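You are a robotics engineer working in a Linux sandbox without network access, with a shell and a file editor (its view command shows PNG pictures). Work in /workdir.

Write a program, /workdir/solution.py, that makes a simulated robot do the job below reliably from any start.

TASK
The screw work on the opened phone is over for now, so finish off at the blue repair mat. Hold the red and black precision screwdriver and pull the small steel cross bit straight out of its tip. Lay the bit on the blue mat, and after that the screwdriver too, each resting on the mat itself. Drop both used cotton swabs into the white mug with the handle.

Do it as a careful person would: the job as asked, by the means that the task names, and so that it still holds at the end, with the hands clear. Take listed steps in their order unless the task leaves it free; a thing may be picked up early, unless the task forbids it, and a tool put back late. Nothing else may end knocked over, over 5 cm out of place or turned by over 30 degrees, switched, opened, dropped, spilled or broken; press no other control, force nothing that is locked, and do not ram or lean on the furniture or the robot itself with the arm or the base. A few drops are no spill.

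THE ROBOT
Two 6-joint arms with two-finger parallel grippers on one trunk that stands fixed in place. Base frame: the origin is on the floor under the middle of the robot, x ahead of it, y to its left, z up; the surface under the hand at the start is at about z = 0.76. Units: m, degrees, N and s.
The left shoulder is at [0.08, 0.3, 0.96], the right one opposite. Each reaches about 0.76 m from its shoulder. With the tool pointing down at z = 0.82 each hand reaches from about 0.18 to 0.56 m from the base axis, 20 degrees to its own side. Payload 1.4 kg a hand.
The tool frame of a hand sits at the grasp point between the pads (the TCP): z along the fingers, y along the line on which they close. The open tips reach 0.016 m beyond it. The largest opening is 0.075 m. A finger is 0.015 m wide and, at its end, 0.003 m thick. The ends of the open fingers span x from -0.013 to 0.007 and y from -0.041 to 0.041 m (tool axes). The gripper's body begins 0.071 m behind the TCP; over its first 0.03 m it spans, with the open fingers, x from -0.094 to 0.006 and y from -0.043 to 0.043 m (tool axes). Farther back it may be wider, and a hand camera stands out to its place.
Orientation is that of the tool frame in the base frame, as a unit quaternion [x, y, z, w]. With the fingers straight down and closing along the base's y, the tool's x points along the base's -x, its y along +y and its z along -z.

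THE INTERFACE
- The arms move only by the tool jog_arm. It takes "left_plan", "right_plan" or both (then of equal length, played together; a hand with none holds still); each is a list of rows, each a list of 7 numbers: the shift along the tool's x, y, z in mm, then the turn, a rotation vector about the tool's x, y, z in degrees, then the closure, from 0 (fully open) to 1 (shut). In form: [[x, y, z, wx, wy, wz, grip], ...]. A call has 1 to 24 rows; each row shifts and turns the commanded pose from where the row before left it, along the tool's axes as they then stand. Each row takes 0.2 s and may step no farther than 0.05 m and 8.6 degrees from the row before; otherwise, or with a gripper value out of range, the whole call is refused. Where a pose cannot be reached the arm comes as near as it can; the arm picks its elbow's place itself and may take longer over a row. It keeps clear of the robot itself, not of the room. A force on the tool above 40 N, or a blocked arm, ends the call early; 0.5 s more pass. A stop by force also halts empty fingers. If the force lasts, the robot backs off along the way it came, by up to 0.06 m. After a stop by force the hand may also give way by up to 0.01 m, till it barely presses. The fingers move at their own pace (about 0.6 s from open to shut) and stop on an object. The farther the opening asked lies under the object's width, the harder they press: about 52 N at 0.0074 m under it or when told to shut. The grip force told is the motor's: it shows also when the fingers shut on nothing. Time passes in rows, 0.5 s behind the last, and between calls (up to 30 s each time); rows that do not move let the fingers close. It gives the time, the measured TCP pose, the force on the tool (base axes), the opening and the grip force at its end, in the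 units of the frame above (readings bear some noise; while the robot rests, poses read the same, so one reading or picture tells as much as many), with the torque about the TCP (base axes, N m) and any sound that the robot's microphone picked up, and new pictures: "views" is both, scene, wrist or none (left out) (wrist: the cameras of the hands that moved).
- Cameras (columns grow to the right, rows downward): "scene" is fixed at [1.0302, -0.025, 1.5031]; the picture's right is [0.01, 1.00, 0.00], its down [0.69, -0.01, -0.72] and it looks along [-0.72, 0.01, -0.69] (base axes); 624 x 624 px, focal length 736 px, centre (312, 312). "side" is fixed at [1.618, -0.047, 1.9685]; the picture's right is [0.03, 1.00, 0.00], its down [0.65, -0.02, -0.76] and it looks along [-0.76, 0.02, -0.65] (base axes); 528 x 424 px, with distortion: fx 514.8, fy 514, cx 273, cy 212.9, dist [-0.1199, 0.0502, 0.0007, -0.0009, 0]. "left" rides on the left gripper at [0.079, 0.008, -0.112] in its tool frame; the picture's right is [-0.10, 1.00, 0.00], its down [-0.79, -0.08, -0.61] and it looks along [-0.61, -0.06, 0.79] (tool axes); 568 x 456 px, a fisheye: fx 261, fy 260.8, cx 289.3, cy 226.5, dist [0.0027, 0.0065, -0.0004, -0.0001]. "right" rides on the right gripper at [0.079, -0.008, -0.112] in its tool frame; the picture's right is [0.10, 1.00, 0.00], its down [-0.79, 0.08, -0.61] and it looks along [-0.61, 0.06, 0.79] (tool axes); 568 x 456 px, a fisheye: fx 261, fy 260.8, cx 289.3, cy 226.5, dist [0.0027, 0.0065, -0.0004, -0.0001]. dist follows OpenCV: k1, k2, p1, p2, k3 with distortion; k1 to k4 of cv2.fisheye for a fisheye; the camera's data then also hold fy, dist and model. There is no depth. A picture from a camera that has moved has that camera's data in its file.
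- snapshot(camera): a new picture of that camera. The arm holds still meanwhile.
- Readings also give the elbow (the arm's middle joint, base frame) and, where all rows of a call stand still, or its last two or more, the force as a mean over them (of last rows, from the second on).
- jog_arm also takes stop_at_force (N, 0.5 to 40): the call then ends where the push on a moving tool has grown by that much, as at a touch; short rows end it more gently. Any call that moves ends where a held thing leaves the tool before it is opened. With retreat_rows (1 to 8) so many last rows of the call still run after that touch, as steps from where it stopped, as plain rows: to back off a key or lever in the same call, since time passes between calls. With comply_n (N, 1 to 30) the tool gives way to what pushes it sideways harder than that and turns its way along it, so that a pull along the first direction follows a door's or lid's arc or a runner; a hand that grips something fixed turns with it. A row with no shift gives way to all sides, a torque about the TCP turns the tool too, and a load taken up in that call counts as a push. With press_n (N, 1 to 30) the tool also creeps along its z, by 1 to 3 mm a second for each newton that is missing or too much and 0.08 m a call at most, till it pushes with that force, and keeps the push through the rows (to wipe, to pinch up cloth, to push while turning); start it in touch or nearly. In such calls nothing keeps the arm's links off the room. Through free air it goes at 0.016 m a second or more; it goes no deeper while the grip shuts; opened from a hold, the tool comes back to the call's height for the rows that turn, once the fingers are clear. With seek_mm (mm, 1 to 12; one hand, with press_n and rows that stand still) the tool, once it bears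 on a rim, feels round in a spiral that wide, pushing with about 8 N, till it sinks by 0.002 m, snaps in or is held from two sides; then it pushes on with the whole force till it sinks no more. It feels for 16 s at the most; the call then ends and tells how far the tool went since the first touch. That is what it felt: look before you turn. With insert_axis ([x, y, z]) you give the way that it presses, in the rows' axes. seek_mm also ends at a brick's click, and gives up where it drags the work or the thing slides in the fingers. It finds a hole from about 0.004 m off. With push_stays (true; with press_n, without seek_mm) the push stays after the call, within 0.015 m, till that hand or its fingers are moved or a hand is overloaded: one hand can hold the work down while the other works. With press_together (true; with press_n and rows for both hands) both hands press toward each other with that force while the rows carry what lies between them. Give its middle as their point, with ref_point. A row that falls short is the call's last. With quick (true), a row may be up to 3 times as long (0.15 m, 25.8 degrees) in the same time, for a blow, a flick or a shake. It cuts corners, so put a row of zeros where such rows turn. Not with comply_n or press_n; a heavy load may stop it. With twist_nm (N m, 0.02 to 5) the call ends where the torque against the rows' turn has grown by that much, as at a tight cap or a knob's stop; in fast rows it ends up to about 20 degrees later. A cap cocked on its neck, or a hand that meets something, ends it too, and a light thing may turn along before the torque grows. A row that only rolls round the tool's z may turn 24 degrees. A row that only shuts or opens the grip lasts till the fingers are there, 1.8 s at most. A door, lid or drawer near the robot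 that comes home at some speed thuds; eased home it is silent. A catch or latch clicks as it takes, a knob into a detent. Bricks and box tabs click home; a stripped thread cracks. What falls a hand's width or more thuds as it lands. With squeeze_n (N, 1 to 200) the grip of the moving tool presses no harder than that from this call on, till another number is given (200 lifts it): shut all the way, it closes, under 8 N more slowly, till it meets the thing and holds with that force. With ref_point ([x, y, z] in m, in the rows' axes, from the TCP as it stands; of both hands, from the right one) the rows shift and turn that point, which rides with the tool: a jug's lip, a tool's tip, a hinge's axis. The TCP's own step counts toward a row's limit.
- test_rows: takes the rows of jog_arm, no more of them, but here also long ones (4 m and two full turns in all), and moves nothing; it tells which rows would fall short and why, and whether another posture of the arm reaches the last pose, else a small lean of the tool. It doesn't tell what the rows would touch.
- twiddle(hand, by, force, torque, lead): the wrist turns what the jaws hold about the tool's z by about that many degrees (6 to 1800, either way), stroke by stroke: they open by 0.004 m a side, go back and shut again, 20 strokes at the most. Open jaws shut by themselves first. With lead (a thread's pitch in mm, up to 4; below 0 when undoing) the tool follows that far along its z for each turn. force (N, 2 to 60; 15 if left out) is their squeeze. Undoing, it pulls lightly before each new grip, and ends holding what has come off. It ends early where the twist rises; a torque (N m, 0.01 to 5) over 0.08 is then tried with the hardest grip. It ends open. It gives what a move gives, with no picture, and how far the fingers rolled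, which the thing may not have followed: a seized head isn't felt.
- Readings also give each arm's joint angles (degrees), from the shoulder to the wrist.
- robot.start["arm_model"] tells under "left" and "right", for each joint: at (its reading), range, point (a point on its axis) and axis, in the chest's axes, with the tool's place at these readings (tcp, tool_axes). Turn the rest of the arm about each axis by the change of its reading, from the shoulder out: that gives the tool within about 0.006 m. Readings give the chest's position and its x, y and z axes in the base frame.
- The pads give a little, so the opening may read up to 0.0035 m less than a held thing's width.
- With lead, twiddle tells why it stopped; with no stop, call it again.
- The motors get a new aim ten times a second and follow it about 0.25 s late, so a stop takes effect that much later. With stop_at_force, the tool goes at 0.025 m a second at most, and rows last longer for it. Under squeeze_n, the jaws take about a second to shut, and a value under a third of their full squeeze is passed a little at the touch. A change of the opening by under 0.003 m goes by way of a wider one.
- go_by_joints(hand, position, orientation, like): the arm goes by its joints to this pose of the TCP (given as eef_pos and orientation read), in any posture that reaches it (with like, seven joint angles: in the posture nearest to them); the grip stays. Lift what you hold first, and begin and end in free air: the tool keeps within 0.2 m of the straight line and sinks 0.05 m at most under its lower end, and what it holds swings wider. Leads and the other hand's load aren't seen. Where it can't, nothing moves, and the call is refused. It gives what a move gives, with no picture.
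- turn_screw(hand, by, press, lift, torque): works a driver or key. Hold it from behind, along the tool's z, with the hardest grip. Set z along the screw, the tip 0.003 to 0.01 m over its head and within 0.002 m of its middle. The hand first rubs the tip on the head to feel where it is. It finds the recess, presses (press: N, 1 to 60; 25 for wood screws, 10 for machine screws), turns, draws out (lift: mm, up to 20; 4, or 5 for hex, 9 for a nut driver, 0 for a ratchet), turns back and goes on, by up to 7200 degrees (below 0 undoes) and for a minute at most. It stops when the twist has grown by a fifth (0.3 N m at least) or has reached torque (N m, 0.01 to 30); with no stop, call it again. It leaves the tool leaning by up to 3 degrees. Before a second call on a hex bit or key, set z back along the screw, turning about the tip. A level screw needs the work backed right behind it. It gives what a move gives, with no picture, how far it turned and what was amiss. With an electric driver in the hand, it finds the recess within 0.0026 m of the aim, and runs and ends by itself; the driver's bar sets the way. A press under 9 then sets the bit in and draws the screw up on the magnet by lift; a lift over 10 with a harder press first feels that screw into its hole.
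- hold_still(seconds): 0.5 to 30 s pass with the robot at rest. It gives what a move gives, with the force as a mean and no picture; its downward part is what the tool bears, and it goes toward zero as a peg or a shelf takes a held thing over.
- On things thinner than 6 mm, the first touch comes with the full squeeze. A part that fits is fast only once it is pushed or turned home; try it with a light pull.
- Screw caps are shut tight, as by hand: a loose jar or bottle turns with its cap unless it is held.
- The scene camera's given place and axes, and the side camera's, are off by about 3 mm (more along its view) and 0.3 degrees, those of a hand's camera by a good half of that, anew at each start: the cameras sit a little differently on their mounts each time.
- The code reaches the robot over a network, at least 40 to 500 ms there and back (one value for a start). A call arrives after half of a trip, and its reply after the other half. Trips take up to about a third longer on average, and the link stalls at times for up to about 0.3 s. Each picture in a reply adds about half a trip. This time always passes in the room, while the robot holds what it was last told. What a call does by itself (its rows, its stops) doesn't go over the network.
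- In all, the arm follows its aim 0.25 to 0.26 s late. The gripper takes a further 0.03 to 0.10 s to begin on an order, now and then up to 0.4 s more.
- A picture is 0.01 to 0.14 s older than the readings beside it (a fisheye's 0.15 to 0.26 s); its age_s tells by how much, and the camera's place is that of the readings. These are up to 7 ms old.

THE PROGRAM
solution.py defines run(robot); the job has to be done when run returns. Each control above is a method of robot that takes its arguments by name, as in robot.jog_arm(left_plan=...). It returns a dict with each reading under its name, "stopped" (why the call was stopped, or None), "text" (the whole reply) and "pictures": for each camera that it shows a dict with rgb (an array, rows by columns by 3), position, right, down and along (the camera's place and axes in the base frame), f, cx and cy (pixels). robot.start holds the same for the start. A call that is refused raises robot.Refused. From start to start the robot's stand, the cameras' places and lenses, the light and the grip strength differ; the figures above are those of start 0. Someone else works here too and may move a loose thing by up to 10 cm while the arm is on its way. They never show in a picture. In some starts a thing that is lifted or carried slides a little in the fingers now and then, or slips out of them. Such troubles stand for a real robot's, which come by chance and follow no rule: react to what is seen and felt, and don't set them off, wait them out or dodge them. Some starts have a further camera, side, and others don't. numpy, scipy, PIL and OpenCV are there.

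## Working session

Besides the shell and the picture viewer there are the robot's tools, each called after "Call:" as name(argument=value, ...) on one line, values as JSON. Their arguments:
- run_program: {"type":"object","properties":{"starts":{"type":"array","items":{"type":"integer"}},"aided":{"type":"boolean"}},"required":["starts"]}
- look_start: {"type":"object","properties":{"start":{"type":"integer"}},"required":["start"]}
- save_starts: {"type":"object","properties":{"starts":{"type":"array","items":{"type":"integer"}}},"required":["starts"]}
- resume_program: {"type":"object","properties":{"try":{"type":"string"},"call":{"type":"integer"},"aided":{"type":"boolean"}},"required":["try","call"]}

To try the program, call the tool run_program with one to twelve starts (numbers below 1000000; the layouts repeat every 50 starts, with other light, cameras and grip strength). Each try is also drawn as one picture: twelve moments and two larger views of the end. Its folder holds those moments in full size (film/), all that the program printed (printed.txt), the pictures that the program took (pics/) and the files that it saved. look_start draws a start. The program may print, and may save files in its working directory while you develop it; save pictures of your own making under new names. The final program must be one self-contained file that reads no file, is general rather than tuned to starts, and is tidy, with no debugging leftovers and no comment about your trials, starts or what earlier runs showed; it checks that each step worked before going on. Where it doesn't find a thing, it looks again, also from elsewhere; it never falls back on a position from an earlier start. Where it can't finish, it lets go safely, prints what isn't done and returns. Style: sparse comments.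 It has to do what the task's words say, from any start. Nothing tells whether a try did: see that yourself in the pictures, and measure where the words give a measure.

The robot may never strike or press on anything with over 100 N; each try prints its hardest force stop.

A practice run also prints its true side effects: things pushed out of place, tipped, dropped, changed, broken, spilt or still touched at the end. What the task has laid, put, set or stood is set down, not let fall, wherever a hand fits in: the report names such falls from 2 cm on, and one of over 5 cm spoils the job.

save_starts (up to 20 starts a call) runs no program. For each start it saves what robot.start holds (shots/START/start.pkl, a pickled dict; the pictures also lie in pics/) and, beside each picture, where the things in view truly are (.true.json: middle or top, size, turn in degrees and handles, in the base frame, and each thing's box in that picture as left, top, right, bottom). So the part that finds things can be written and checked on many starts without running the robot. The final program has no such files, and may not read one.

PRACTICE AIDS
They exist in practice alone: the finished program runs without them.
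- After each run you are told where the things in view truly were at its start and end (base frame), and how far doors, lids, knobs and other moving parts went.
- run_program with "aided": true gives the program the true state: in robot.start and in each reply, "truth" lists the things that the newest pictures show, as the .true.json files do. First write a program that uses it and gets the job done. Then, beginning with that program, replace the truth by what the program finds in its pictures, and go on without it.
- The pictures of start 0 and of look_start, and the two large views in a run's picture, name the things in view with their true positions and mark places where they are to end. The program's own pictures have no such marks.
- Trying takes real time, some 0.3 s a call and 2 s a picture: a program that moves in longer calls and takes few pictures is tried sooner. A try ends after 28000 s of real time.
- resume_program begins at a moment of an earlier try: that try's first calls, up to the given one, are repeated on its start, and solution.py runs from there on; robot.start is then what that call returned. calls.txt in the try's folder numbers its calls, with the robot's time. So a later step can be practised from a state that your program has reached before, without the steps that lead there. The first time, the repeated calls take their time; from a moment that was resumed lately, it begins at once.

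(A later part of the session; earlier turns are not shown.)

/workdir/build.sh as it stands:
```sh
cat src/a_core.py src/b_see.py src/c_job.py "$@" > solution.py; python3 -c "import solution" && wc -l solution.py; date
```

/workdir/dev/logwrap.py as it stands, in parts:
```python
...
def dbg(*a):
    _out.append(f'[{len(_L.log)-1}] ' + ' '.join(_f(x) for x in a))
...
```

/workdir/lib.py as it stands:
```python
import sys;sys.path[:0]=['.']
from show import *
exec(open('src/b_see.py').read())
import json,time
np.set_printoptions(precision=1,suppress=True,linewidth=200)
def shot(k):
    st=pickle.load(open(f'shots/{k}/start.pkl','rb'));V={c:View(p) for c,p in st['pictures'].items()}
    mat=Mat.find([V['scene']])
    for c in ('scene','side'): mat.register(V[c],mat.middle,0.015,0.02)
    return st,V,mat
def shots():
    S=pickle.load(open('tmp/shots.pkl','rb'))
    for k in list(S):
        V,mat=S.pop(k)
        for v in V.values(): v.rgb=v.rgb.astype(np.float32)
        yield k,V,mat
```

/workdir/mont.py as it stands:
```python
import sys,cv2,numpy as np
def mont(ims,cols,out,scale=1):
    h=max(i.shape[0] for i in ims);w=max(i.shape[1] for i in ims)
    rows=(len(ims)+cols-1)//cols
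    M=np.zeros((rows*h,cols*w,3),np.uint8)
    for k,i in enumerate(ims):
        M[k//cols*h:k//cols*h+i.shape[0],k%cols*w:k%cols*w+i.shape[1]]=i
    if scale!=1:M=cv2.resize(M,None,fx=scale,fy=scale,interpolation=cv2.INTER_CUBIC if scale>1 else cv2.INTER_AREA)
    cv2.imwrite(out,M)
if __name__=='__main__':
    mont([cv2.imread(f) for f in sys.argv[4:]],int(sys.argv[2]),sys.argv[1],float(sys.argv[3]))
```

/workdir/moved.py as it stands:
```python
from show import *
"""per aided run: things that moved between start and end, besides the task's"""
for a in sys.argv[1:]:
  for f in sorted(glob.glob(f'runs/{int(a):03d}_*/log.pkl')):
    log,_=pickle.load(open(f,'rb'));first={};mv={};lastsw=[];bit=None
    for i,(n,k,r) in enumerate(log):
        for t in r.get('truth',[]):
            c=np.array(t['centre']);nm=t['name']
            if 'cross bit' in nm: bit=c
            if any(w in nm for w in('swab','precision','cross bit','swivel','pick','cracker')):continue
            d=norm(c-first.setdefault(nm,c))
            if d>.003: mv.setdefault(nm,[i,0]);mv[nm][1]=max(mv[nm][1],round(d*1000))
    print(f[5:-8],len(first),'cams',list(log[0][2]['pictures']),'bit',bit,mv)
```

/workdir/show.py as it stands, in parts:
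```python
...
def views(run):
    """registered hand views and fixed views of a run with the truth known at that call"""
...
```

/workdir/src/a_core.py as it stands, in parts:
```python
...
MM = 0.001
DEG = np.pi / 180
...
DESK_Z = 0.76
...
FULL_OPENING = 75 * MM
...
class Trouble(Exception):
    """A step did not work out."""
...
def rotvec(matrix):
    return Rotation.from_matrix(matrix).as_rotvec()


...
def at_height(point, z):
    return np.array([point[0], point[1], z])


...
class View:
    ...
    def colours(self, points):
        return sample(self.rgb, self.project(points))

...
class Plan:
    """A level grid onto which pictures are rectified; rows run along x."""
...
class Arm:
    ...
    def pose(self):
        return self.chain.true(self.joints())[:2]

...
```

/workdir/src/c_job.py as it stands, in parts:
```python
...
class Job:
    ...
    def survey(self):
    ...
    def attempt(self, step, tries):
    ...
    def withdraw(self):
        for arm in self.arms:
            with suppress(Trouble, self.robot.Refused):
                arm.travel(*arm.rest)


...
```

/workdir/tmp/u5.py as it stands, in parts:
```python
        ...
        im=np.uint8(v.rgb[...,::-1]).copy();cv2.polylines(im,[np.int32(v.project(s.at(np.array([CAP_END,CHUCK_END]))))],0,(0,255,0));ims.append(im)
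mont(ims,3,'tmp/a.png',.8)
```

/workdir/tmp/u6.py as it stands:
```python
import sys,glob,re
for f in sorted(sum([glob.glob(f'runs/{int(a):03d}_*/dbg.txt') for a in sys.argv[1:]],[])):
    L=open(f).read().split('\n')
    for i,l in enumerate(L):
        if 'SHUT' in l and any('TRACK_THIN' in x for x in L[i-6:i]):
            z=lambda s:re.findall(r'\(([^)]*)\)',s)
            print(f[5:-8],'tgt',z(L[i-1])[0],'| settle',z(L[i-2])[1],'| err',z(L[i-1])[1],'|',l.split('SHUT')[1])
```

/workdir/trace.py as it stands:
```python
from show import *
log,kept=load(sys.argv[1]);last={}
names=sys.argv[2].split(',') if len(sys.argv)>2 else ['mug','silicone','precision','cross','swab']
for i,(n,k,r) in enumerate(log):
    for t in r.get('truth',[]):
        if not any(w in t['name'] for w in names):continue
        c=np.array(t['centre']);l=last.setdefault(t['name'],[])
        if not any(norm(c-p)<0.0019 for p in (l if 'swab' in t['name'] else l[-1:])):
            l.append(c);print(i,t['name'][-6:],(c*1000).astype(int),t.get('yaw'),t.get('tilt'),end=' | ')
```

Call:
run_program(starts=[7,13,9,15], aided=true)

```text
start 7: the program ran to its end; ended at 259 s after 155 calls; force stops 0; side effects: none; picture: runs/011_start7/film.png
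truly, at the start (base frame, m): precision screwdriver middle [0.227, -0.216, 0.772], turned 10.0 degrees; silicone repair mat middle [0.368, 0.028, 0.763], turned -90.0 degrees; used cotton swab middle [0.409, 0.037, 0.765], turned -69.0 degrees; mug middle [0.608, 0.004, 0.808], turned -90.0 degrees; used cotton swab middle [0.37, 0.099, 0.765], turned 147.0 degrees; plastic spacer frame middle [0.345, 0.338, 0.857], turned -100.0 degrees; foam pad case lid middle [0.328, 0.345, 0.851], turned to -0.0 degrees (shut 0.0, open 170.0); pry pick case lid middle [0.332, 0.361, 0.873], turned to -0.0 degrees (shut 0.0, open 170.0); pry pick case middle [0.332, 0.361, 0.862], turned -109.0 degrees; solder paste box middle [0.437, 0.351, 0.815], turned -81.0 degrees; black foam pad middle [0.328, 0.345, 0.837], turned -109.0 degrees; foam pad case middle [0.328, 0.345, 0.84], turned -109.0 degrees; pry pick middle [0.362, 0.389, 0.855], turned -10.0 degrees; pry pick middle [0.31, 0.348, 0.855], turned -80.0 degrees; pry pick middle [0.315, 0.387, 0.855], turned 60.0 degrees; black extension lead middle [0.401, -0.278, 0.765]
truly, at the end (base frame, m): precision screwdriver middle [0.347, -0.118, 0.771], turned -80.0 degrees; silicone repair mat middle [0.368, 0.028, 0.763], turned -90.0 degrees; used cotton swab middle [0.615, 0.012, 0.798], turned -27.0 degrees; mug middle [0.608, 0.004, 0.808], turned -90.0 degrees; used cotton swab middle [0.61, 0.015, 0.799], turned 151.0 degrees; plastic spacer frame middle [0.345, 0.338, 0.857], turned -100.0 degrees; pry pick case lid middle [0.332, 0.361, 0.873], turned to -0.0 degrees (shut 0.0, open 170.0); foam pad case lid middle [0.328, 0.345, 0.851], turned to -0.0 degrees (shut 0.0, open 170.0); pry pick case middle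 [0.332, 0.361, 0.862], turned -109.0 degrees; pry pick middle [0.362, 0.389, 0.855], turned -10.0 degrees; pry pick middle [0.31, 0.348, 0.855], turned -80.0 degrees; black foam pad middle [0.328, 0.345, 0.837], turned -109.0 degrees; foam pad case middle [0.328, 0.345, 0.84], turned -109.0 degrees; solder paste box middle [0.437, 0.351, 0.815], turned -81.0 degrees; pry pick middle [0.315, 0.387, 0.855], turned 60.0 degrees; multimeter box lid middle [0.298, 0.389, 0.83], turned to -0.0 degrees (shut 0.0, open 150.0)
truly, parts that move: foam pad case lid turns from 0 (shut) to 170 (open) degrees: -0 at the start, -0 to -0 on the way, -0 at the end; pry pick case lid turns from 0 (shut) to 170 (open) degrees: -0 at the start, -0 to -0 on the way, -0 at the end; multimeter box lid turns from 0 (shut) to 150 (open) degrees: -0 at the start, -0 to -0 on the way, -0 at the end; tweezer leaf turns from 3 (shut) to 0 (open) degrees: 3.2 at the start, 3.2 to 3.2 on the way, 3.2 at the end; screwdriver swivel cap turns from 0 (shut) to 360 (open) degrees: 0 at the start, -3.9 to 0.9 on the way, 0.9 at the end; battery plug turns from 0 (shut) to 80 (open) degrees: -0 at the start, -0 to -0 on the way, -0 at the end; new battery plug turns from 0 (shut) to 80 (open) degrees: 80 at the start, 80 to 80 on the way, 80 at the end
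pull_bit: stopped in row 7 (right hand): the held thing left the tool; the commanded pose is now the measured one
The job is done.

start 13: the program ran to its end; ended at 210 s after 141 calls; force stops 0; side effects: none; picture: runs/011_start13/film.png
truly, at the start (base frame, m): precision screwdriver middle [0.227, -0.166, 0.772], turned 10.0 degrees; silicone repair mat middle [0.368, 0.078, 0.763], turned -90.0 degrees; used cotton swab middle [0.409, 0.087, 0.765], turned -69.0 degrees; mug middle [0.608, 0.054, 0.808], turned -90.0 degrees; used cotton swab middle [0.37, 0.149, 0.765], turned 147.0 degrees; plastic spacer frame middle [0.345, 0.388, 0.857], turned -100.0 degrees; wrapper scrap middle [0.389, -0.35, 0.791], turned -131.0 degrees; cracker middle [0.371, -0.365, 0.789], turned -133.0 degrees; cracker middle [0.37, -0.362, 0.784], turned -129.0 degrees; foam pad case lid middle [0.328, 0.395, 0.851], turned to -0.0 degrees (shut 0.0, open 170.0); cracker middle [0.37, -0.36, 0.78], turned -131.0 degrees; cracker middle [0.369, -0.357, 0.775], turned -134.0 degrees; scouring pad middle [0.449, 0.295, 0.77]; black foam pad middle [0.328, 0.395, 0.837], turned -109.0 degrees; foam pad case middle [0.328, 0.395, 0.84], turned -109.0 degrees; pry pick case lid middle [0.332, 0.411, 0.873], turned to -0.0 degrees (shut 0.0, open 170.0)
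truly, at the end (base frame, m): precision screwdriver middle [0.342, -0.074, 0.771], turned 90.0 degrees; silicone repair mat middle [0.368, 0.078, 0.763], turned -90.0 degrees; used cotton swab middle [0.618, 0.063, 0.8], turned -25.0 degrees; mug middle [0.608, 0.054, 0.808], turned -90.0 degrees; used cotton swab middle [0.613, 0.064, 0.8], turned 155.0 degrees; plastic spacer frame middle [0.345, 0.388, 0.857], turned -100.0 degrees; pry pick case lid middle [0.332, 0.411, 0.873], turned to -0.0 degrees (shut 0.0, open 170.0); foam pad case lid middle [0.328, 0.395, 0.851], turned to -0.0 degrees (shut 0.0, open 170.0); pry pick case middle [0.332, 0.411, 0.862], turned -109.0 degrees; black foam pad middle [0.328, 0.395, 0.837], turned -109.0 degrees; foam pad case middle [0.328, 0.395, 0.84], turned -109.0 degrees; pry pick middle [0.31, 0.398, 0.855], turned -80.0 degrees; pry pick middle [0.362, 0.439, 0.855], turned -10.0 degrees; solder paste box middle [0.437, 0.401, 0.815], turned -81.0 degrees; wrapper scrap middle [0.389, -0.35, 0.791], turned -131.0 degrees; cracker middle [0.371, -0.365, 0.789], turned -133.0 degrees
truly, parts that move: foam pad case lid turns from 0 (shut) to 170 (open) degrees: -0 at the start, -0 to -0 on the way, -0 at the end; pry pick case lid turns from 0 (shut) to 170 (open) degrees: -0 at the start, -0 to -0 on the way, -0 at the end; tweezer leaf turns from 3 (shut) to 0 (open) degrees: 3.2 at the start, 3.2 to 3.2 on the way, 3.2 at the end; screwdriver swivel cap turns from 0 (shut) to 360 (open) degrees: 0 at the start, -0.2 to 0.7 on the way, 0.7 at the end; battery plug turns from 0 (shut) to 80 (open) degrees: -0 at the start, -0 to -0 on the way, -0 at the end; new battery plug turns from 0 (shut) to 80 (open) degrees: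 80 at the start, 80 to 80 on the way, 80 at the end
The job is done.

start 9: the program ran to its end; ended at 219 s after 142 calls; force stops 0; side effects: none; picture: runs/011_start9/film.png
truly, at the start (base frame, m): precision screwdriver middle [0.277, -0.166, 0.772], turned 10.0 degrees; silicone repair mat middle [0.418, 0.078, 0.763], turned -90.0 degrees; used cotton swab middle [0.459, 0.087, 0.765], turned -69.0 degrees; mug middle [0.658, 0.054, 0.808], turned -90.0 degrees; used cotton swab middle [0.42, 0.149, 0.765], turned 147.0 degrees; pry pick middle [0.36, 0.398, 0.855], turned -80.0 degrees; wrapper scrap middle [0.439, -0.35, 0.791], turned -131.0 degrees; cracker middle [0.421, -0.365, 0.789], turned -133.0 degrees; cracker middle [0.42, -0.362, 0.784], turned -129.0 degrees; cracker middle [0.42, -0.36, 0.78], turned -131.0 degrees; foam pad case lid middle [0.378, 0.395, 0.851], turned to -0.0 degrees (shut 0.0, open 170.0); cracker middle [0.419, -0.357, 0.775], turned -134.0 degrees; plastic spacer frame middle [0.395, 0.388, 0.857], turned -100.0 degrees; cracker middle [0.419, -0.355, 0.771], turned -131.0 degrees; black foam pad middle [0.378, 0.395, 0.837], turned -109.0 degrees; foam pad case middle [0.378, 0.395, 0.84], turned -109.0 degrees
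truly, at the end (base frame, m): precision screwdriver middle [0.394, -0.075, 0.771], turned 89.0 degrees; silicone repair mat middle [0.418, 0.078, 0.763], turned -90.0 degrees; used cotton swab middle [0.669, 0.06, 0.801], turned -22.0 degrees; mug middle [0.658, 0.054, 0.808], turned -90.0 degrees; used cotton swab middle [0.658, 0.063, 0.799], turned 158.0 degrees; pry pick middle [0.36, 0.398, 0.855], turned -80.0 degrees; foam pad case lid middle [0.378, 0.395, 0.851], turned to -0.0 degrees (shut 0.0, open 170.0); pry pick case lid middle [0.382, 0.411, 0.873], turned to -0.0 degrees (shut 0.0, open 170.0); plastic spacer frame middle [0.395, 0.388, 0.857], turned -100.0 degrees; pry pick case middle [0.382, 0.411, 0.862], turned -109.0 degrees; black foam pad middle [0.378, 0.395, 0.837], turned -109.0 degrees; foam pad case middle [0.378, 0.395, 0.84], turned -109.0 degrees; wrapper scrap middle [0.439, -0.35, 0.791], turned -131.0 degrees; pry pick middle [0.365, 0.437, 0.855], turned 60.0 degrees; cracker middle [0.421, -0.365, 0.789], turned -133.0 degrees; cracker middle [0.42, -0.362, 0.784], turned -129.0 degrees
truly, parts that move: foam pad case lid turns from 0 (shut) to 170 (open) degrees: -0 at the start, -0 to -0 on the way, -0 at the end; pry pick case lid turns from 0 (shut) to 170 (open) degrees: -0 at the start, -0 to -0 on the way, -0 at the end; tweezer leaf turns from 3 (shut) to 0 (open) degrees: 3.2 at the start, 3.2 to 3.2 on the way, 3.2 at the end; screwdriver swivel cap turns from 0 (shut) to 360 (open) degrees: 0 at the start, 0 to 2.1 on the way, 0.5 at the end; battery plug turns from 0 (shut) to 80 (open) degrees: -0 at the start, -0 to -0 on the way, -0 at the end; new battery plug turns from 0 (shut) to 80 (open) degrees: 80 at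 the start, 80 to 80 on the way, 80 at the end; multimeter box lid turns from 0 (shut) to 150 (open) degrees: -0 at the start, -0 to -0 on the way, -0 at the end
The job is done.

start 15: the program ran to its end; ended at 284 s after 166 calls; force stops 0; side effects: none; picture: runs/011_start15/film.png
truly, at the start (base frame, m): precision screwdriver middle [0.277, -0.216, 0.772], turned 10.0 degrees; silicone repair mat middle [0.418, 0.028, 0.763], turned -90.0 degrees; used cotton swab middle [0.459, 0.037, 0.765], turned -69.0 degrees; mug middle [0.658, 0.004, 0.808], turned -90.0 degrees; used cotton swab middle [0.42, 0.099, 0.765], turned 147.0 degrees; pry pick middle [0.36, 0.348, 0.855], turned -80.0 degrees; foam pad case lid middle [0.378, 0.345, 0.851], turned to -0.0 degrees (shut 0.0, open 170.0); pry pick case lid middle [0.382, 0.361, 0.873], turned to -0.0 degrees (shut 0.0, open 170.0); black foam pad middle [0.378, 0.345, 0.837], turned -109.0 degrees; foam pad case middle [0.378, 0.345, 0.84], turned -109.0 degrees; pry pick case middle [0.382, 0.361, 0.862], turned -109.0 degrees; plastic spacer frame middle [0.395, 0.338, 0.857], turned -100.0 degrees; pry pick middle [0.365, 0.387, 0.855], turned 60.0 degrees; multimeter box lid middle [0.348, 0.389, 0.83], turned to -0.0 degrees (shut 0.0, open 150.0); black extension lead middle [0.451, -0.278, 0.765]; pry pick middle [0.412, 0.389, 0.855], turned -10.0 degrees
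truly, at the end (base frame, m): precision screwdriver middle [0.391, -0.129, 0.771], turned -84.0 degrees; silicone repair mat middle [0.418, 0.028, 0.763], turned -90.0 degrees; mug middle [0.658, 0.004, 0.808], turned -90.0 degrees; used cotton swab middle [0.663, 0.019, 0.799], turned 149.0 degrees; pry pick middle [0.36, 0.348, 0.855], turned -80.0 degrees; pry pick case lid middle [0.382, 0.361, 0.873], turned to -0.0 degrees (shut 0.0, open 170.0); foam pad case lid middle [0.378, 0.345, 0.851], turned to -0.0 degrees (shut 0.0, open 170.0); pry pick case middle [0.382, 0.361, 0.862], turned -109.0 degrees; plastic spacer frame middle [0.395, 0.338, 0.857], turned -100.0 degrees; pry pick middle [0.365, 0.387, 0.855], turned 60.0 degrees; black foam pad middle [0.378, 0.345, 0.837], turned -109.0 degrees; foam pad case middle [0.378, 0.345, 0.84], turned -109.0 degrees; multimeter box lid middle [0.348, 0.389, 0.83], turned to -0.0 degrees (shut 0.0, open 150.0); pry pick middle [0.412, 0.389, 0.855], turned -10.0 degrees; black extension lead middle [0.451, -0.278, 0.765]; wrapper scrap middle [0.439, -0.4, 0.791], turned -131.0 degrees
truly, parts that move: foam pad case lid turns from 0 (shut) to 170 (open) degrees: -0 at the start, -0 to -0 on the way, -0 at the end; pry pick case lid turns from 0 (shut) to 170 (open) degrees: -0 at the start, -0 to -0 on the way, -0 at the end; multimeter box lid turns from 0 (shut) to 150 (open) degrees: -0 at the start, -0 to -0 on the way, -0 at the end; tweezer leaf turns from 3 (shut) to 0 (open) degrees: 3.2 at the start, 3.2 to 3.2 on the way, 3.2 at the end; screwdriver swivel cap turns from 0 (shut) to 360 (open) degrees: 0 at the start, -1.9 to 0 on the way, -0 at the end; battery plug turns from 0 (shut) to 80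 (open) degrees: -0 at the start, -0 to -0 on the way, -0 at the end; new battery plug turns from 0 (shut) to 80 (open) degrees: 80 at the start, 80 to 80 on the way, 80 at the end
pull_bit: stopped in row 8 (right hand): the held thing left the tool; the commanded pose is now the measured one
The job is done.
```

```bash
cd /workdir && for s in 7 13 9 15; do python3 trace.py 11:$s "back cover"; echo; done; python3 moved.py 11 | cut -d' ' -f1,8-; python3 tmp/u6.py 11; for s in 7 15; do python3 trace.py 11:$s precision; echo; done; grep -h -E "NOTE heard|CPU|SHUT left 0.00[2-9]" runs/011*/dbg.txt | tr '\n' ' '
```

```text
5  cover [289 112 769] 70.0 179 | 129  cover [286 112 774] 69.0 175 | 130  cover [287 109 771] 67.0 178 | 
5  cover [289 162 769] 70.0 179 | 115  cover [285 164 774] 71.0 175 | 116  cover [286 160 767] 68.0 179 | 
5  cover [339 162 769] 70.0 179 | 115  cover [339 162 767] 70.0 179 | 
5  cover [339 112 769] 70.0 179 | 140  cover [333 114 773] 71.0 176 | 141  cover [334 111 767] 69.0 179 | 
011_start13 bit [ 0.37  -0.014  0.765] {'tiny screw': [30, 75], 'sensor ribbon': [115, 4], 'back cover': [115, 7]}
011_start15 bit [ 0.414 -0.069  0.765] {'tiny screw': [25, 75], 'job slip': [98, 3], 'sensor ribbon': [140, 3], 'back cover': [140, 7]}
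011_start7 bit [ 0.401 -0.063  0.765] {'tiny screw': [29, 75], 'sensor ribbon': [129, 5], 'back cover': [129, 6]}
011_start9 bit [ 0.427 -0.016  0.765] {'tiny screw': [26, 75]}
011_start13 tgt 40.7 9.0 14.9 | settle -2.5 0.8 0.3 | err -0.1 1.1 6.4 |  left 0.001 48.2
011_start13 tgt 14.2 62.4 14.9 | settle -1.0 -0.3 -0.5 | err 0.5 -0.1 6.0 |  left 0.001 43.2
011_start15 tgt 40.7 8.2 14.9 | settle -1.0 1.1 -0.6 | err 0.9 -1.0 3.7 |  left 0.0008 55.8
011_start15 tgt 13.9 62.9 14.9 | settle -2.3 -0.2 -2.1 | err -1.9 0.7 3.2 |  left 0.0008 59.9
011_start7 tgt 40.7 9.0 14.9 | settle 0.8 0.3 1.1 | err 2.4 -0.9 5.0 |  left 0.001 45.1
011_start7 tgt 13.8 62.8 14.9 | settle 0.8 0.1 0.2 | err 2.8 -2.3 4.3 |  left 0.001 34.8
011_start9 tgt 40.7 8.5 14.9 | settle 0.7 0.8 -1.1 | err -0.8 -0.6 5.6 |  left 0.0007 50.3
011_start9 tgt 14.8 62.4 14.9 | settle 0.2 0.3 0.3 | err 0.8 -0.7 5.1 |  left 0.0007 47.4
0 driver [ 227 -216  772] 10.0 87 | 28 driver [ 228 -215  782] 9.0 87 | 29 driver [ 240 -205  772] -180.0 88 | 44 driver [ 240 -205  781] -179.0 88 | 45 driver [ 258 -171  795] -179.0 88 | 46 driver [495 -80 798] 77.0 90 | 60 driver [492 -80 799] 81.0 89 | 63 driver [ 490 -150  795] 84.0 88 | 79 driver [ 348 -122  788] -85.0 89 | 81 driver [ 348 -119  776] -82.0 90 | 82 driver [ 347 -119  772] -82.0 90 | 
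0 driver [ 277 -216  772] 10.0 87 | 24 driver [ 278 -216  781] 7.0 87 | 25 driver [ 297 -180  796] 7.0 87 | 26 driver [ 335 -161  773] -157.0 93 | 41 driver [ 335 -162  782] -157.0 93 | 42 driver [ 349 -124  795] -156.0 94 | 43 driver [507 -99 795] 78.0 89 | 66 driver [502 -94 795] 80.0 89 | 69 driver [ 503 -167  794] 79.0 89 | 87 driver [ 388 -132  790] -95.0 88 | 89 driver [ 390 -133  775] -96.0 88 | 91 driver [ 391 -132  778] -95.0 88 | 92 driver [ 392 -132  774] -94.0 88 | 93 driver [ 391 -129  771] -84.0 91 | 
[45] SHUT left 0.003 53.3 [46] NOTE heard: pop [141] CPU 23.74 [65] SHUT left 0.003 60.1 [66] NOTE heard: pop [166] CPU 25.47 [59] SHUT left 0.0027 52.6 [60] NOTE heard: pop [155] CPU 25.56 [45] SHUT left 0.0029 56.1 [46] NOTE heard: pop [142] CPU 22.28 
```

```bash
cd /workdir && cat > dev/slip.py <<'E'

_rng = np.random.default_rng()
_slip = dict(left=0, rows=None, which=lambda arm: True, span=(4, 60))
_play = Arm.play
def _slipping_play(self, poses, **options):
    if options.get('squeeze_n'):
        _play(self, poses, **options)
        if self.holding and _slip['left'] > 0 and _slip['which'](self):
            _slip['rows'], _slip['arm'] = int(_rng.integers(*_slip['span'])), self
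        return
    if _slip['rows'] is None or _slip['arm'] is not self or not self.holding:
        return _play(self, poses, **options)
    k = _slip['rows']
    if k >= len(poses):
        _slip['rows'] -= len(poses)
        return _play(self, poses, **options)
    _slip['rows'] = None; _slip['left'] -= 1
    width, rows, last = self.opening, [], self.command
    if k > 18:
        _play(self, poses[:18]); poses, k, last = poses[18:], k - 18, self.command
    poses = list(poses[:k + 3]); poses += [poses[-1]] * (k + 6 - len(poses))
    for i, (tcp, axes) in enumerate(poses):
        row = np.r_[(tcp - last[0]) @ last[1] / MM, rotvec(last[1].T @ axes) / DEG]
        rows.append([*map(float, row), 1.0 if i < k else float(1 - (width + 0.009) / FULL_OPENING)]); last = tcp, axes
    self.readings.update(self.robot.jog_arm(**{self.name + '_plan': rows})); self.command = last
    self.closure = rows[-1][-1]
    dbg('TESTSLIP', self, self.pose()[0])
    raise Trouble('~')
Arm.play = _slipping_play
E
cat > dev/t_swab.py <<'E'

def _run(robot):
    global _rng
    _rng = np.random.default_rng(int(robot.start['pictures']['scene']['rgb'].sum()))
    job = Job(robot); job.fixed.pop('side', None)
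    job.survey(); _slip.update(left=8, span=(6, 34))
    print(job.attempt(job.drop_swabs, 14), job.swabs_dropped)
    job.withdraw()
E
sh build.sh dev/logwrap.py dev/slip.py dev/t_swab.py
```

```text
1427 solution.py
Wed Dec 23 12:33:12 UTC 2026
```

Call:
run_program(starts=[20,21,22,23], aided=true)

```text
start 20: the program ran to its end; ended at 599 s after 281 calls; force stops 0; side effects: none; picture: runs/012_start20/film.png
truly, at the start (base frame, m): precision screwdriver middle [0.277, -0.216, 0.772], turned 10.0 degrees; silicone repair mat middle [0.418, 0.028, 0.763], turned -90.0 degrees; used cotton swab middle [0.459, 0.037, 0.765], turned -69.0 degrees; mug middle [0.658, 0.004, 0.808], turned -90.0 degrees; used cotton swab middle [0.42, 0.099, 0.765], turned 147.0 degrees; plastic spacer frame middle [0.395, 0.338, 0.857], turned -100.0 degrees; foam pad case lid middle [0.378, 0.345, 0.851], turned to -0.0 degrees (shut 0.0, open 170.0); pry pick case lid middle [0.382, 0.361, 0.873], turned to -0.0 degrees (shut 0.0, open 170.0); pry pick case middle [0.382, 0.361, 0.862], turned -109.0 degrees; pry pick middle [0.36, 0.348, 0.855], turned -80.0 degrees; black foam pad middle [0.378, 0.345, 0.837], turned -109.0 degrees; foam pad case middle [0.378, 0.345, 0.84], turned -109.0 degrees; pry pick middle [0.412, 0.389, 0.855], turned -10.0 degrees; pry pick middle [0.365, 0.387, 0.855], turned 60.0 degrees; multimeter box lid middle [0.348, 0.389, 0.83], turned to -0.0 degrees (shut 0.0, open 150.0); black extension lead middle [0.451, -0.278, 0.765]
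truly, at the end (base frame, m): precision screwdriver middle [0.277, -0.217, 0.772], turned 10.0 degrees; silicone repair mat middle [0.417, 0.028, 0.763], turned -90.0 degrees; used cotton swab middle [0.565, 0.065, 0.767], turned -27.0 degrees; mug middle [0.658, 0.004, 0.808], turned -90.0 degrees; used cotton swab middle [0.67, 0.009, 0.802], turned 153.0 degrees; pry pick case lid middle [0.382, 0.361, 0.873], turned to -0.0 degrees (shut 0.0, open 170.0); plastic spacer frame middle [0.395, 0.338, 0.857], turned -100.0 degrees; pry pick case middle [0.382, 0.361, 0.862], turned -109.0 degrees; foam pad case lid middle [0.378, 0.345, 0.851], turned to -0.0 degrees (shut 0.0, open 170.0); pry pick middle [0.36, 0.348, 0.855], turned -80.0 degrees; black foam pad middle [0.378, 0.345, 0.837], turned -109.0 degrees; foam pad case middle [0.378, 0.345, 0.84], turned -109.0 degrees; pry pick middle [0.412, 0.389, 0.855], turned -10.0 degrees; multimeter box lid middle [0.348, 0.389, 0.83], turned to -0.0 degrees (shut 0.0, open 150.0); solder paste box middle [0.487, 0.351, 0.815], turned -81.0 degrees; black extension lead middle [0.451, -0.278, 0.765]
truly, parts that move: foam pad case lid turns from 0 (shut) to 170 (open) degrees: -0 at the start, -0 to -0 on the way, -0 at the end; pry pick case lid turns from 0 (shut) to 170 (open) degrees: -0 at the start, -0 to -0 on the way, -0 at the end; multimeter box lid turns from 0 (shut) to 150 (open) degrees: -0 at the start, -0 to -0 on the way, -0 at the end; screwdriver swivel cap turns from 0 (shut) to 360 (open) degrees: 0 at the start, 0 to 0 on the way, 0 at the end; tweezer leaf turns from 3 (shut) to 0 (open) degrees: 3.2 at the start, 3.2 to 3.2 on the way, 3.2 at the end; new battery plug turns from 0 (shut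) to 80 (open) degrees: 80 at the start, 80 to 80 on the way, 80 at the end
drop_swabs: ~
drop_swabs: stopped in row 2 (left hand): the held thing left the tool; the commanded pose is now the measured one
drop_swabs: the fingers shut on nothing
drop_swabs: ~
drop_swabs: ~
drop_swabs: ~
drop_swabs: a swab is not to be seen
drop_swabs: a swab is not to be seen
drop_swabs: a swab is not to be seen
drop_swabs: a swab is not to be seen
drop_swabs: a swab is not to be seen
drop_swabs: a swab is not to be seen
drop_swabs: a swab is not to be seen
drop_swabs: a swab is not to be seen
False 0

start 21: the program ran to its end; ended at 551 s after 278 calls; force stops 0; side effects: none; picture: runs/012_start21/film.png
truly, at the start (base frame, m): precision screwdriver middle [0.327, -0.166, 0.772], turned 10.0 degrees; silicone repair mat middle [0.468, 0.078, 0.763], turned -90.0 degrees; used cotton swab middle [0.509, 0.087, 0.765], turned -69.0 degrees; mug middle [0.708, 0.054, 0.808], turned -90.0 degrees; used cotton swab middle [0.47, 0.149, 0.765], turned 147.0 degrees; pry pick middle [0.41, 0.398, 0.855], turned -80.0 degrees; plastic spacer frame middle [0.445, 0.388, 0.857], turned -100.0 degrees; foam pad case lid middle [0.428, 0.395, 0.851], turned to -0.0 degrees (shut 0.0, open 170.0); black foam pad middle [0.428, 0.395, 0.837], turned -109.0 degrees; foam pad case middle [0.428, 0.395, 0.84], turned -109.0 degrees; pry pick case lid middle [0.432, 0.411, 0.873], turned to -0.0 degrees (shut 0.0, open 170.0); pry pick case middle [0.432, 0.411, 0.862], turned -109.0 degrees; thin black cable middle [0.373, -0.25, 0.763]; cracker middle [0.471, -0.365, 0.789], turned -133.0 degrees; cracker middle [0.47, -0.362, 0.784], turned -129.0 degrees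; plate middle [0.447, -0.368, 0.774], turned -90.0 degrees
truly, at the end (base frame, m): precision screwdriver middle [0.327, -0.166, 0.772], turned 10.0 degrees; silicone repair mat middle [0.468, 0.078, 0.763], turned -90.0 degrees; used cotton swab middle [0.681, 0.19, 0.773], turned 36.0 degrees; mug middle [0.708, 0.054, 0.808], turned -90.0 degrees; used cotton swab middle [0.601, 0.11, 0.767], turned 161.0 degrees; plastic spacer frame middle [0.445, 0.388, 0.857], turned -100.0 degrees; pry pick middle [0.41, 0.398, 0.855], turned -80.0 degrees; foam pad case lid middle [0.428, 0.395, 0.851], turned to -0.0 degrees (shut 0.0, open 170.0); pry pick case lid middle [0.432, 0.411, 0.873], turned to -0.0 degrees (shut 0.0, open 170.0); pry pick case middle [0.432, 0.411, 0.862], turned -109.0 degrees; black foam pad middle [0.428, 0.395, 0.837], turned -109.0 degrees; foam pad case middle [0.428, 0.395, 0.84], turned -109.0 degrees; pry pick middle [0.415, 0.437, 0.855], turned 60.0 degrees; cracker middle [0.471, -0.365, 0.789], turned -133.0 degrees; pry pick middle [0.462, 0.439, 0.855], turned -10.0 degrees; cracker middle [0.47, -0.362, 0.784], turned -129.0 degrees
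truly, parts that move: foam pad case lid turns from 0 (shut) to 170 (open) degrees: -0 at the start, -0 to -0 on the way, -0 at the end; pry pick case lid turns from 0 (shut) to 170 (open) degrees: -0 at the start, -0 to -0 on the way, -0 at the end; tweezer leaf turns from 3 (shut) to 0 (open) degrees: 3.2 at the start, 3.2 to 3.2 on the way, 3.2 at the end; screwdriver swivel cap turns from 0 (shut) to 360 (open) degrees: 0 at the start, 0 to 0 on the way, 0 at the end; battery plug turns from 0 (shut) to 80 (open) degrees: -0 at the start, -0 to -0 on the way, -0 at the end; multimeter box lid turns from 0 (shut) to 150 (open) degrees: -0 at the start, -0 to -0 on the way, -0 at the end
drop_swabs: ~
drop_swabs: ~
drop_swabs: ~
drop_swabs: ~
drop_swabs: the fingers shut on nothing
drop_swabs: the fingers shut on nothing
drop_swabs: the fingers shut on nothing
drop_swabs: the fingers shut on nothing
drop_swabs: the fingers shut on nothing
drop_swabs: the fingers shut on nothing
drop_swabs: ~
drop_swabs: ~
drop_swabs: ~
drop_swabs: the fingers shut on nothing
False 0

start 22: the program ran to its end; ended at 574 s after 287 calls; force stops 0; side effects: none; picture: runs/012_start22/film.png
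truly, at the start (base frame, m): precision screwdriver middle [0.227, -0.216, 0.772], turned 10.0 degrees; silicone repair mat middle [0.368, 0.028, 0.763], turned -90.0 degrees; used cotton swab middle [0.409, 0.037, 0.765], turned -69.0 degrees; mug middle [0.608, 0.004, 0.808], turned -90.0 degrees; used cotton swab middle [0.37, 0.099, 0.765], turned 147.0 degrees; plastic spacer frame middle [0.345, 0.338, 0.857], turned -100.0 degrees; foam pad case lid middle [0.328, 0.345, 0.851], turned to -0.0 degrees (shut 0.0, open 170.0); pry pick case lid middle [0.332, 0.361, 0.873], turned to -0.0 degrees (shut 0.0, open 170.0); pry pick case middle [0.332, 0.361, 0.862], turned -109.0 degrees; solder paste box middle [0.437, 0.351, 0.815], turned -81.0 degrees; black foam pad middle [0.328, 0.345, 0.837], turned -109.0 degrees; foam pad case middle [0.328, 0.345, 0.84], turned -109.0 degrees; pry pick middle [0.362, 0.389, 0.855], turned -10.0 degrees; pry pick middle [0.31, 0.348, 0.855], turned -80.0 degrees; pry pick middle [0.315, 0.387, 0.855], turned 60.0 degrees; black extension lead middle [0.401, -0.278, 0.765]
truly, at the end (base frame, m): precision screwdriver middle [0.227, -0.216, 0.772], turned 10.0 degrees; silicone repair mat middle [0.368, 0.028, 0.763], turned -90.0 degrees; used cotton swab middle [0.505, 0.076, 0.768], turned -46.0 degrees; mug middle [0.608, 0.004, 0.808], turned -90.0 degrees; used cotton swab middle [0.508, 0.078, 0.767], turned 149.0 degrees; plastic spacer frame middle [0.345, 0.338, 0.857], turned -100.0 degrees; pry pick case lid middle [0.332, 0.361, 0.873], turned to -0.0 degrees (shut 0.0, open 170.0); foam pad case lid middle [0.328, 0.345, 0.851], turned to -0.0 degrees (shut 0.0, open 170.0); pry pick case middle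 [0.332, 0.361, 0.862], turned -109.0 degrees; pry pick middle [0.362, 0.389, 0.855], turned -10.0 degrees; black foam pad middle [0.328, 0.345, 0.837], turned -109.0 degrees; foam pad case middle [0.328, 0.345, 0.84], turned -109.0 degrees; pry pick middle [0.31, 0.348, 0.855], turned -80.0 degrees; solder paste box middle [0.437, 0.351, 0.815], turned -81.0 degrees; pry pick middle [0.315, 0.387, 0.855], turned 60.0 degrees; tool case lid middle [0.455, 0.39, 0.801], turned to -0.0 degrees (shut 0.0, open 110.0)
truly, parts that move: foam pad case lid turns from 0 (shut) to 170 (open) degrees: -0 at the start, -0 to -0 on the way, -0 at the end; pry pick case lid turns from 0 (shut) to 170 (open) degrees: -0 at the start, -0 to -0 on the way, -0 at the end; tool case lid turns from 0 (shut) to 110 (open) degrees: -0 at the start, -0 to -0 on the way, -0 at the end; tweezer leaf turns from 3 (shut) to 0 (open) degrees: 3.2 at the start, 3.2 to 3.2 on the way, 3.2 at the end; screwdriver swivel cap turns from 0 (shut) to 360 (open) degrees: 0 at the start, 0 to 0 on the way, 0 at the end; new battery plug turns from 0 (shut) to 80 (open) degrees: 80 at the start, 80 to 80 on the way, 80 at the end; battery plug turns from 0 (shut) to 80 (open) degrees: -0 at the start, -0 to -0 on the way, -0 at the end
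drop_swabs: ~
drop_swabs: ~
drop_swabs: ~
drop_swabs: ~
drop_swabs: ~
drop_swabs: ~
drop_swabs: a swab is not to be seen
drop_swabs: ~
drop_swabs: a swab is not to be seen
drop_swabs: a swab is not to be seen
drop_swabs: a swab is not to be seen
drop_swabs: a swab is not to be seen
drop_swabs: a swab is not to be seen
drop_swabs: a swab is not to be seen
False 0

start 23: the program ran to its end; ended at 601 s after 281 calls; force stops 0; side effects: none; picture: runs/012_start23/film.png
truly, at the start (base frame, m): precision screwdriver middle [0.227, -0.166, 0.772], turned 10.0 degrees; silicone repair mat middle [0.368, 0.078, 0.763], turned -90.0 degrees; used cotton swab middle [0.409, 0.087, 0.765], turned -69.0 degrees; mug middle [0.608, 0.054, 0.808], turned -90.0 degrees; used cotton swab middle [0.37, 0.149, 0.765], turned 147.0 degrees; plastic spacer frame middle [0.345, 0.388, 0.857], turned -100.0 degrees; wrapper scrap middle [0.389, -0.35, 0.791], turned -131.0 degrees; cracker middle [0.371, -0.365, 0.789], turned -133.0 degrees; cracker middle [0.37, -0.362, 0.784], turned -129.0 degrees; foam pad case lid middle [0.328, 0.395, 0.851], turned to -0.0 degrees (shut 0.0, open 170.0); cracker middle [0.37, -0.36, 0.78], turned -131.0 degrees; scouring pad middle [0.449, 0.295, 0.77]; cracker middle [0.369, -0.357, 0.775], turned -134.0 degrees; black foam pad middle [0.328, 0.395, 0.837], turned -109.0 degrees; foam pad case middle [0.328, 0.395, 0.84], turned -109.0 degrees; cracker middle [0.369, -0.355, 0.771], turned -131.0 degrees
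truly, at the end (base frame, m): precision screwdriver middle [0.227, -0.166, 0.772], turned 10.0 degrees; silicone repair mat middle [0.368, 0.078, 0.763], turned -90.0 degrees; used cotton swab middle [0.514, 0.115, 0.767], turned -29.0 degrees; mug middle [0.608, 0.054, 0.808], turned -90.0 degrees; used cotton swab middle [0.528, 0.116, 0.766], turned 161.0 degrees; plastic spacer frame middle [0.345, 0.388, 0.857], turned -100.0 degrees; pry pick case lid middle [0.332, 0.411, 0.873], turned to -0.0 degrees (shut 0.0, open 170.0); foam pad case lid middle [0.328, 0.395, 0.851], turned to -0.0 degrees (shut 0.0, open 170.0); pry pick case middle [0.332, 0.411, 0.862], turned -109.0 degrees; wrapper scrap middle [0.389, -0.35, 0.791], turned -131.0 degrees; pry pick middle [0.31, 0.398, 0.855], turned -80.0 degrees; black foam pad middle [0.328, 0.395, 0.837], turned -109.0 degrees; foam pad case middle [0.328, 0.395, 0.84], turned -109.0 degrees; cracker middle [0.371, -0.365, 0.789], turned -133.0 degrees; cracker middle [0.37, -0.362, 0.784], turned -129.0 degrees; pry pick middle [0.362, 0.439, 0.855], turned -10.0 degrees
truly, parts that move: foam pad case lid turns from 0 (shut) to 170 (open) degrees: -0 at the start, -0 to -0 on the way, -0 at the end; pry pick case lid turns from 0 (shut) to 170 (open) degrees: -0 at the start, -0 to -0 on the way, -0 at the end; tweezer leaf turns from 3 (shut) to 0 (open) degrees: 3.2 at the start, 3.2 to 3.2 on the way, 3.2 at the end; screwdriver swivel cap turns from 0 (shut) to 360 (open) degrees: 0 at the start, 0 to 0 on the way, 0 at the end
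drop_swabs: ~
drop_swabs: ~
drop_swabs: ~
drop_swabs: a swab is not to be seen
drop_swabs: a swab is not to be seen
drop_swabs: a swab is not to be seen
drop_swabs: a swab is not to be seen
drop_swabs: a swab is not to be seen
drop_swabs: a swab is not to be seen
drop_swabs: a swab is not to be seen
drop_swabs: a swab is not to be seen
drop_swabs: a swab is not to be seen
drop_swabs: a swab is not to be seen
drop_swabs: a swab is not to be seen
False 0
```

```bash
cd /workdir && cat > tmp/u7.py <<'E'
import sys;sys.path[:0]=['.']
from lib import *
ims=[];S=[]
for run in sys.argv[1:]:
    mat,off,V=views(run)
    L=[(i,v,t) for i,c,v,t in V if c=='left' and v.registered and v.pose[0][2]>.85][-5:]
    sc=[(i,v,t) for i,c,v,t in V if c=='scene'][-1]
    for i,v,t in (L[0],L[2],sc):
        plan=Plan(at_height(mat.middle+[.14,.06,0],DESK_Z+.006),(.1,.1),.0005)
        im=np.uint8(v.colours(plan.points)[...,::-1]).copy();cv2.putText(im,f'{run} {i}',(2,12),0,.4,(0,255,0));ims.append(im)
mont([ims[k] for k in np.arange(len(ims)).reshape(-1,3).T.ravel()],len(sys.argv)-1,'tmp/a.png',1)
E
python3 tmp/u7.py 12:20 12:21 12:22 12:23; grep -h TESTSLIP runs/012*/dbg.txt | cut -d' ' -f1,4- | tr '\n' ' '; echo; python3 trace.py 12:21 swab | tr '|' '\n' | awk '{gsub(/[][]/,"");if($6<776)printf "%s:(%d %d %d) ", $1,$4-468,$5-78,$6}'
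```

```text
[27] (128.2 47.6 180.2) [80] (23.9 36.5 72.4) [97] (25.6 32.7 48.5) [122] (235.2 -6.9 142.8) [28] (223.1 -2.7 178.2) [46] (30.3 54.8 39.6) [65] (19.5 56.7 36.4) [86] (119.4 33.8 180.8) [215] (119.9 36.5 142.8) [233] (110.6 46.3 48.5) [253] (117.6 32.1 179.5) [28] (160.8 34.6 181.1) [46] (27.0 54.5 39.6) [64] (5.1 69.3 43.4) [84] (23.4 58.5 69.0) [102] (22.0 58.7 49.7) [121] (127.7 56.9 184.0) [166] (126.6 57.7 179.0) [25] (127.9 48.9 181.4) [44] (31.1 50.7 71.8) [65] (183.1 22.4 181.6) 
0:(41 9 765) 0:(2 71 765) 28:(147 36 767) 46:(8 67 765) 65:(7 61 765) 86:(132 31 767) 103:(213 112 773) 103:(135 36 767) 104:(137 42 767) 121:(138 39 767) 140:(137 37 767) 211:(139 36 769) 215:(119 43 768) 232:(119 45 769) 233:(117 44 768) 253:(133 33 767) :(-468 -78 0) 
```

View /workdir/tmp/a.png

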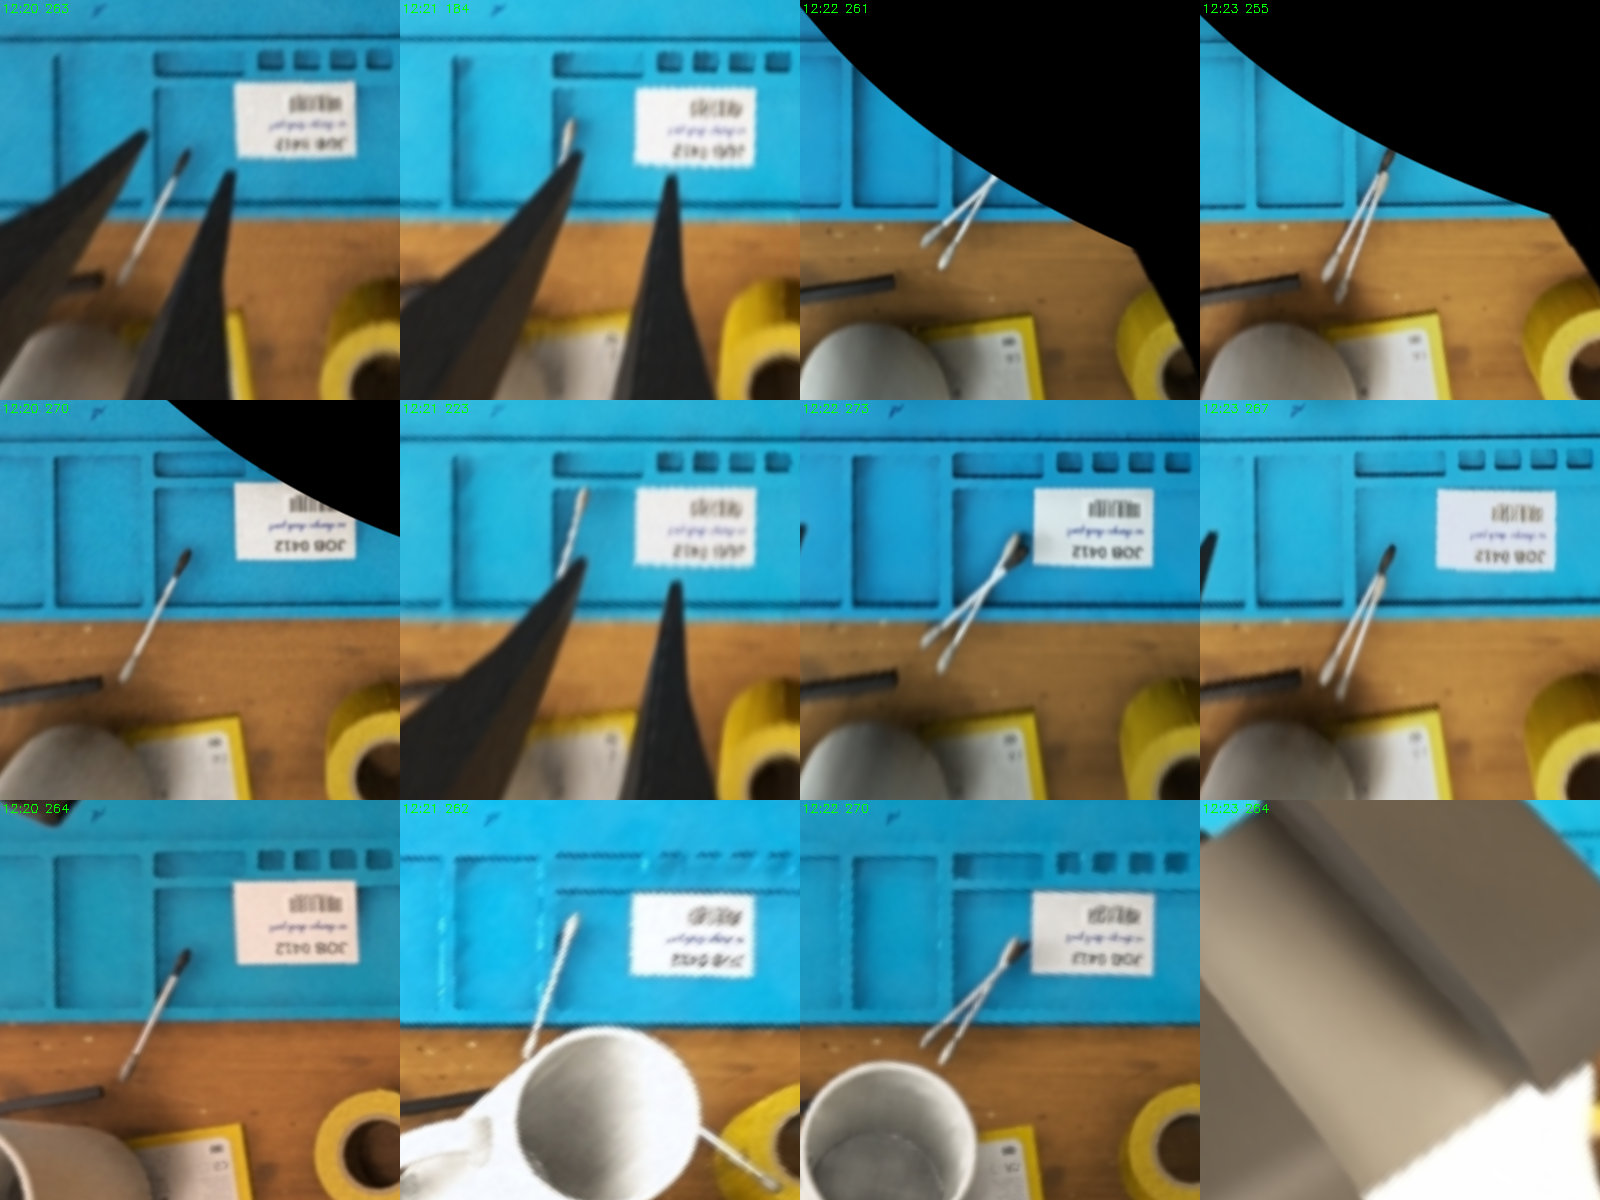

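```bash
cd /workdir && awk -F'[][]' '$2>=93 && $2<=141' runs/012_start21/dbg.txt | grep -E -B1 "SHUT|FIND" | grep -v -E "^--|look" | cut -c1-140; python3 tmp/u6.py 12 | awk '$NF!="" && ($(NF-1)==0 || $3>60)'; python3 trace.py 12:21 swab | tr '|' '\n' | awk '$1>=80 && $1<=122' | tr '\n' '|'; grep -n "look left" runs/012_start21/dbg.txt | awk -F'[][]' '$2>=90 && $2<=140 {printf "%s ", $2}'
```

```text
[95] FIND_SWAB Rod((131.0 31.0 8.3) h161 s0 L77)
[103] NOTE heard: thud
[103] SHUT left 0 25.6
[113] FIND_SWAB Rod((126.7 44.0 6.9) h164 s-4 L56)
[120] move left (129.6 42.5 18.2) err (1.4 -0.3 4.4) F2 q [18 56 69 22 90  4] t 238.1
[121] SHUT left 0 27
[131] FIND_SWAB Rod((126.7 42.1 6.9) h165 s-4 L55)
[138] move left (130.7 40.2 18.2) err (0.6 -0.2 5.1) F1 q [19 56 69 22 91  5] t 272.9
[139] SHUT left 0 29.4
012_start20 tgt 15.3 62.3 14.9 | settle -0.7 0.4 -0.1 | err 1.3 -0.6 5.6 |  left 0 44.5
 83 n swab [474 139 783] 139.0 28 | 84 n swab [487 128 783] 139.0 27 | 85 n swab [486 128 812] 139.0 27 | 86 n swab [600 109 767] 161.0 30 | 103 n swab [681 190 773] 36.0 37 | 103 n swab [603 114 767] 166.0 78 | 104 n swab [605 120 767] 165.0 42 | 121 n swab [606 117 767] 166.0 31 |94 98 100 112 116 118 130 134 136 Traceback (most recent call last):
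  File "/workdir/tmp/u6.py", line 7, in <module>
    print(f[5:-8],'tgt',z(L[i-1])[0],'| settle',z(L[i-2])[1],'| err',z(L[i-1])[1],'|',l.split('SHUT')[1])
                        ~~~~~~~~~^^^
IndexError: list index out of range
```

```bash
cd /workdir && awk -F'[][]' '$2>=97 && $2<=103' runs/012_start21/dbg.txt | grep -v look | cut -c1-130; awk -F'[][]' '$2>=116 && $2<=120' runs/012_start21/dbg.txt | grep -v look | cut -c1-130;  python3 show.py 12:21 98,100,116,118 4 2.4 190,110,390,310
```

```text
[97] move left (125.1 33.0 70.9) err (1.3 -1.3 2.0) F1 q [19 52 66 29 88  1] t 195.6
[98] TRACK_THIN Rod((130.9 30.6 8.3) h161 s0 L77)
[99] move left (125.0 32.7 38.9) err (-0.4 1.0 1.2) F5 q [19 54 69 24 89  1] t 198.4
[100] TRACK_THIN Rod((130.9 30.6 8.3) h161 s0 L77)
[101] move left (125.0 32.6 23.9) err (0.8 0.4 -0.5) F5 q [19 56 70 22 89  2] t 201.3
[101] settle left (0.3 -0.6 -0.8) -> (0.3 -0.6 -0.8) 0
[102] move left (125.0 32.6 14.9) err (1.1 -0.0 7.7) F8 q [19 56 70 22 89  2] t 203.5
[103] NOTE heard: thud
[103] SHUT left 0 25.6
[103] FAIL take the fingers shut on nothing
[116] TRACK_THIN Rod((135.7 41.2 7.4) h165 s-5 L56)
[117] move left (129.7 42.8 42.2) err (-0.3 -0.2 -0.0) F5 q [18 54 69 24 90  4] t 233.2
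[118] TRACK_THIN Rod((135.6 40.8 7.4) h165 s-5 L56)
[119] move left (129.6 42.5 27.2) err (-0.2 -0.3 0.4) F6 q [18 55 69 23 90  4] t 235.9
[119] settle left (0.1 0.3 0.4) -> (0.1 0.3 0.4) 0
[120] move left (129.6 42.5 18.2) err (1.4 -0.3 4.4) F2 q [18 56 69 22 90  4] t 238.1
```

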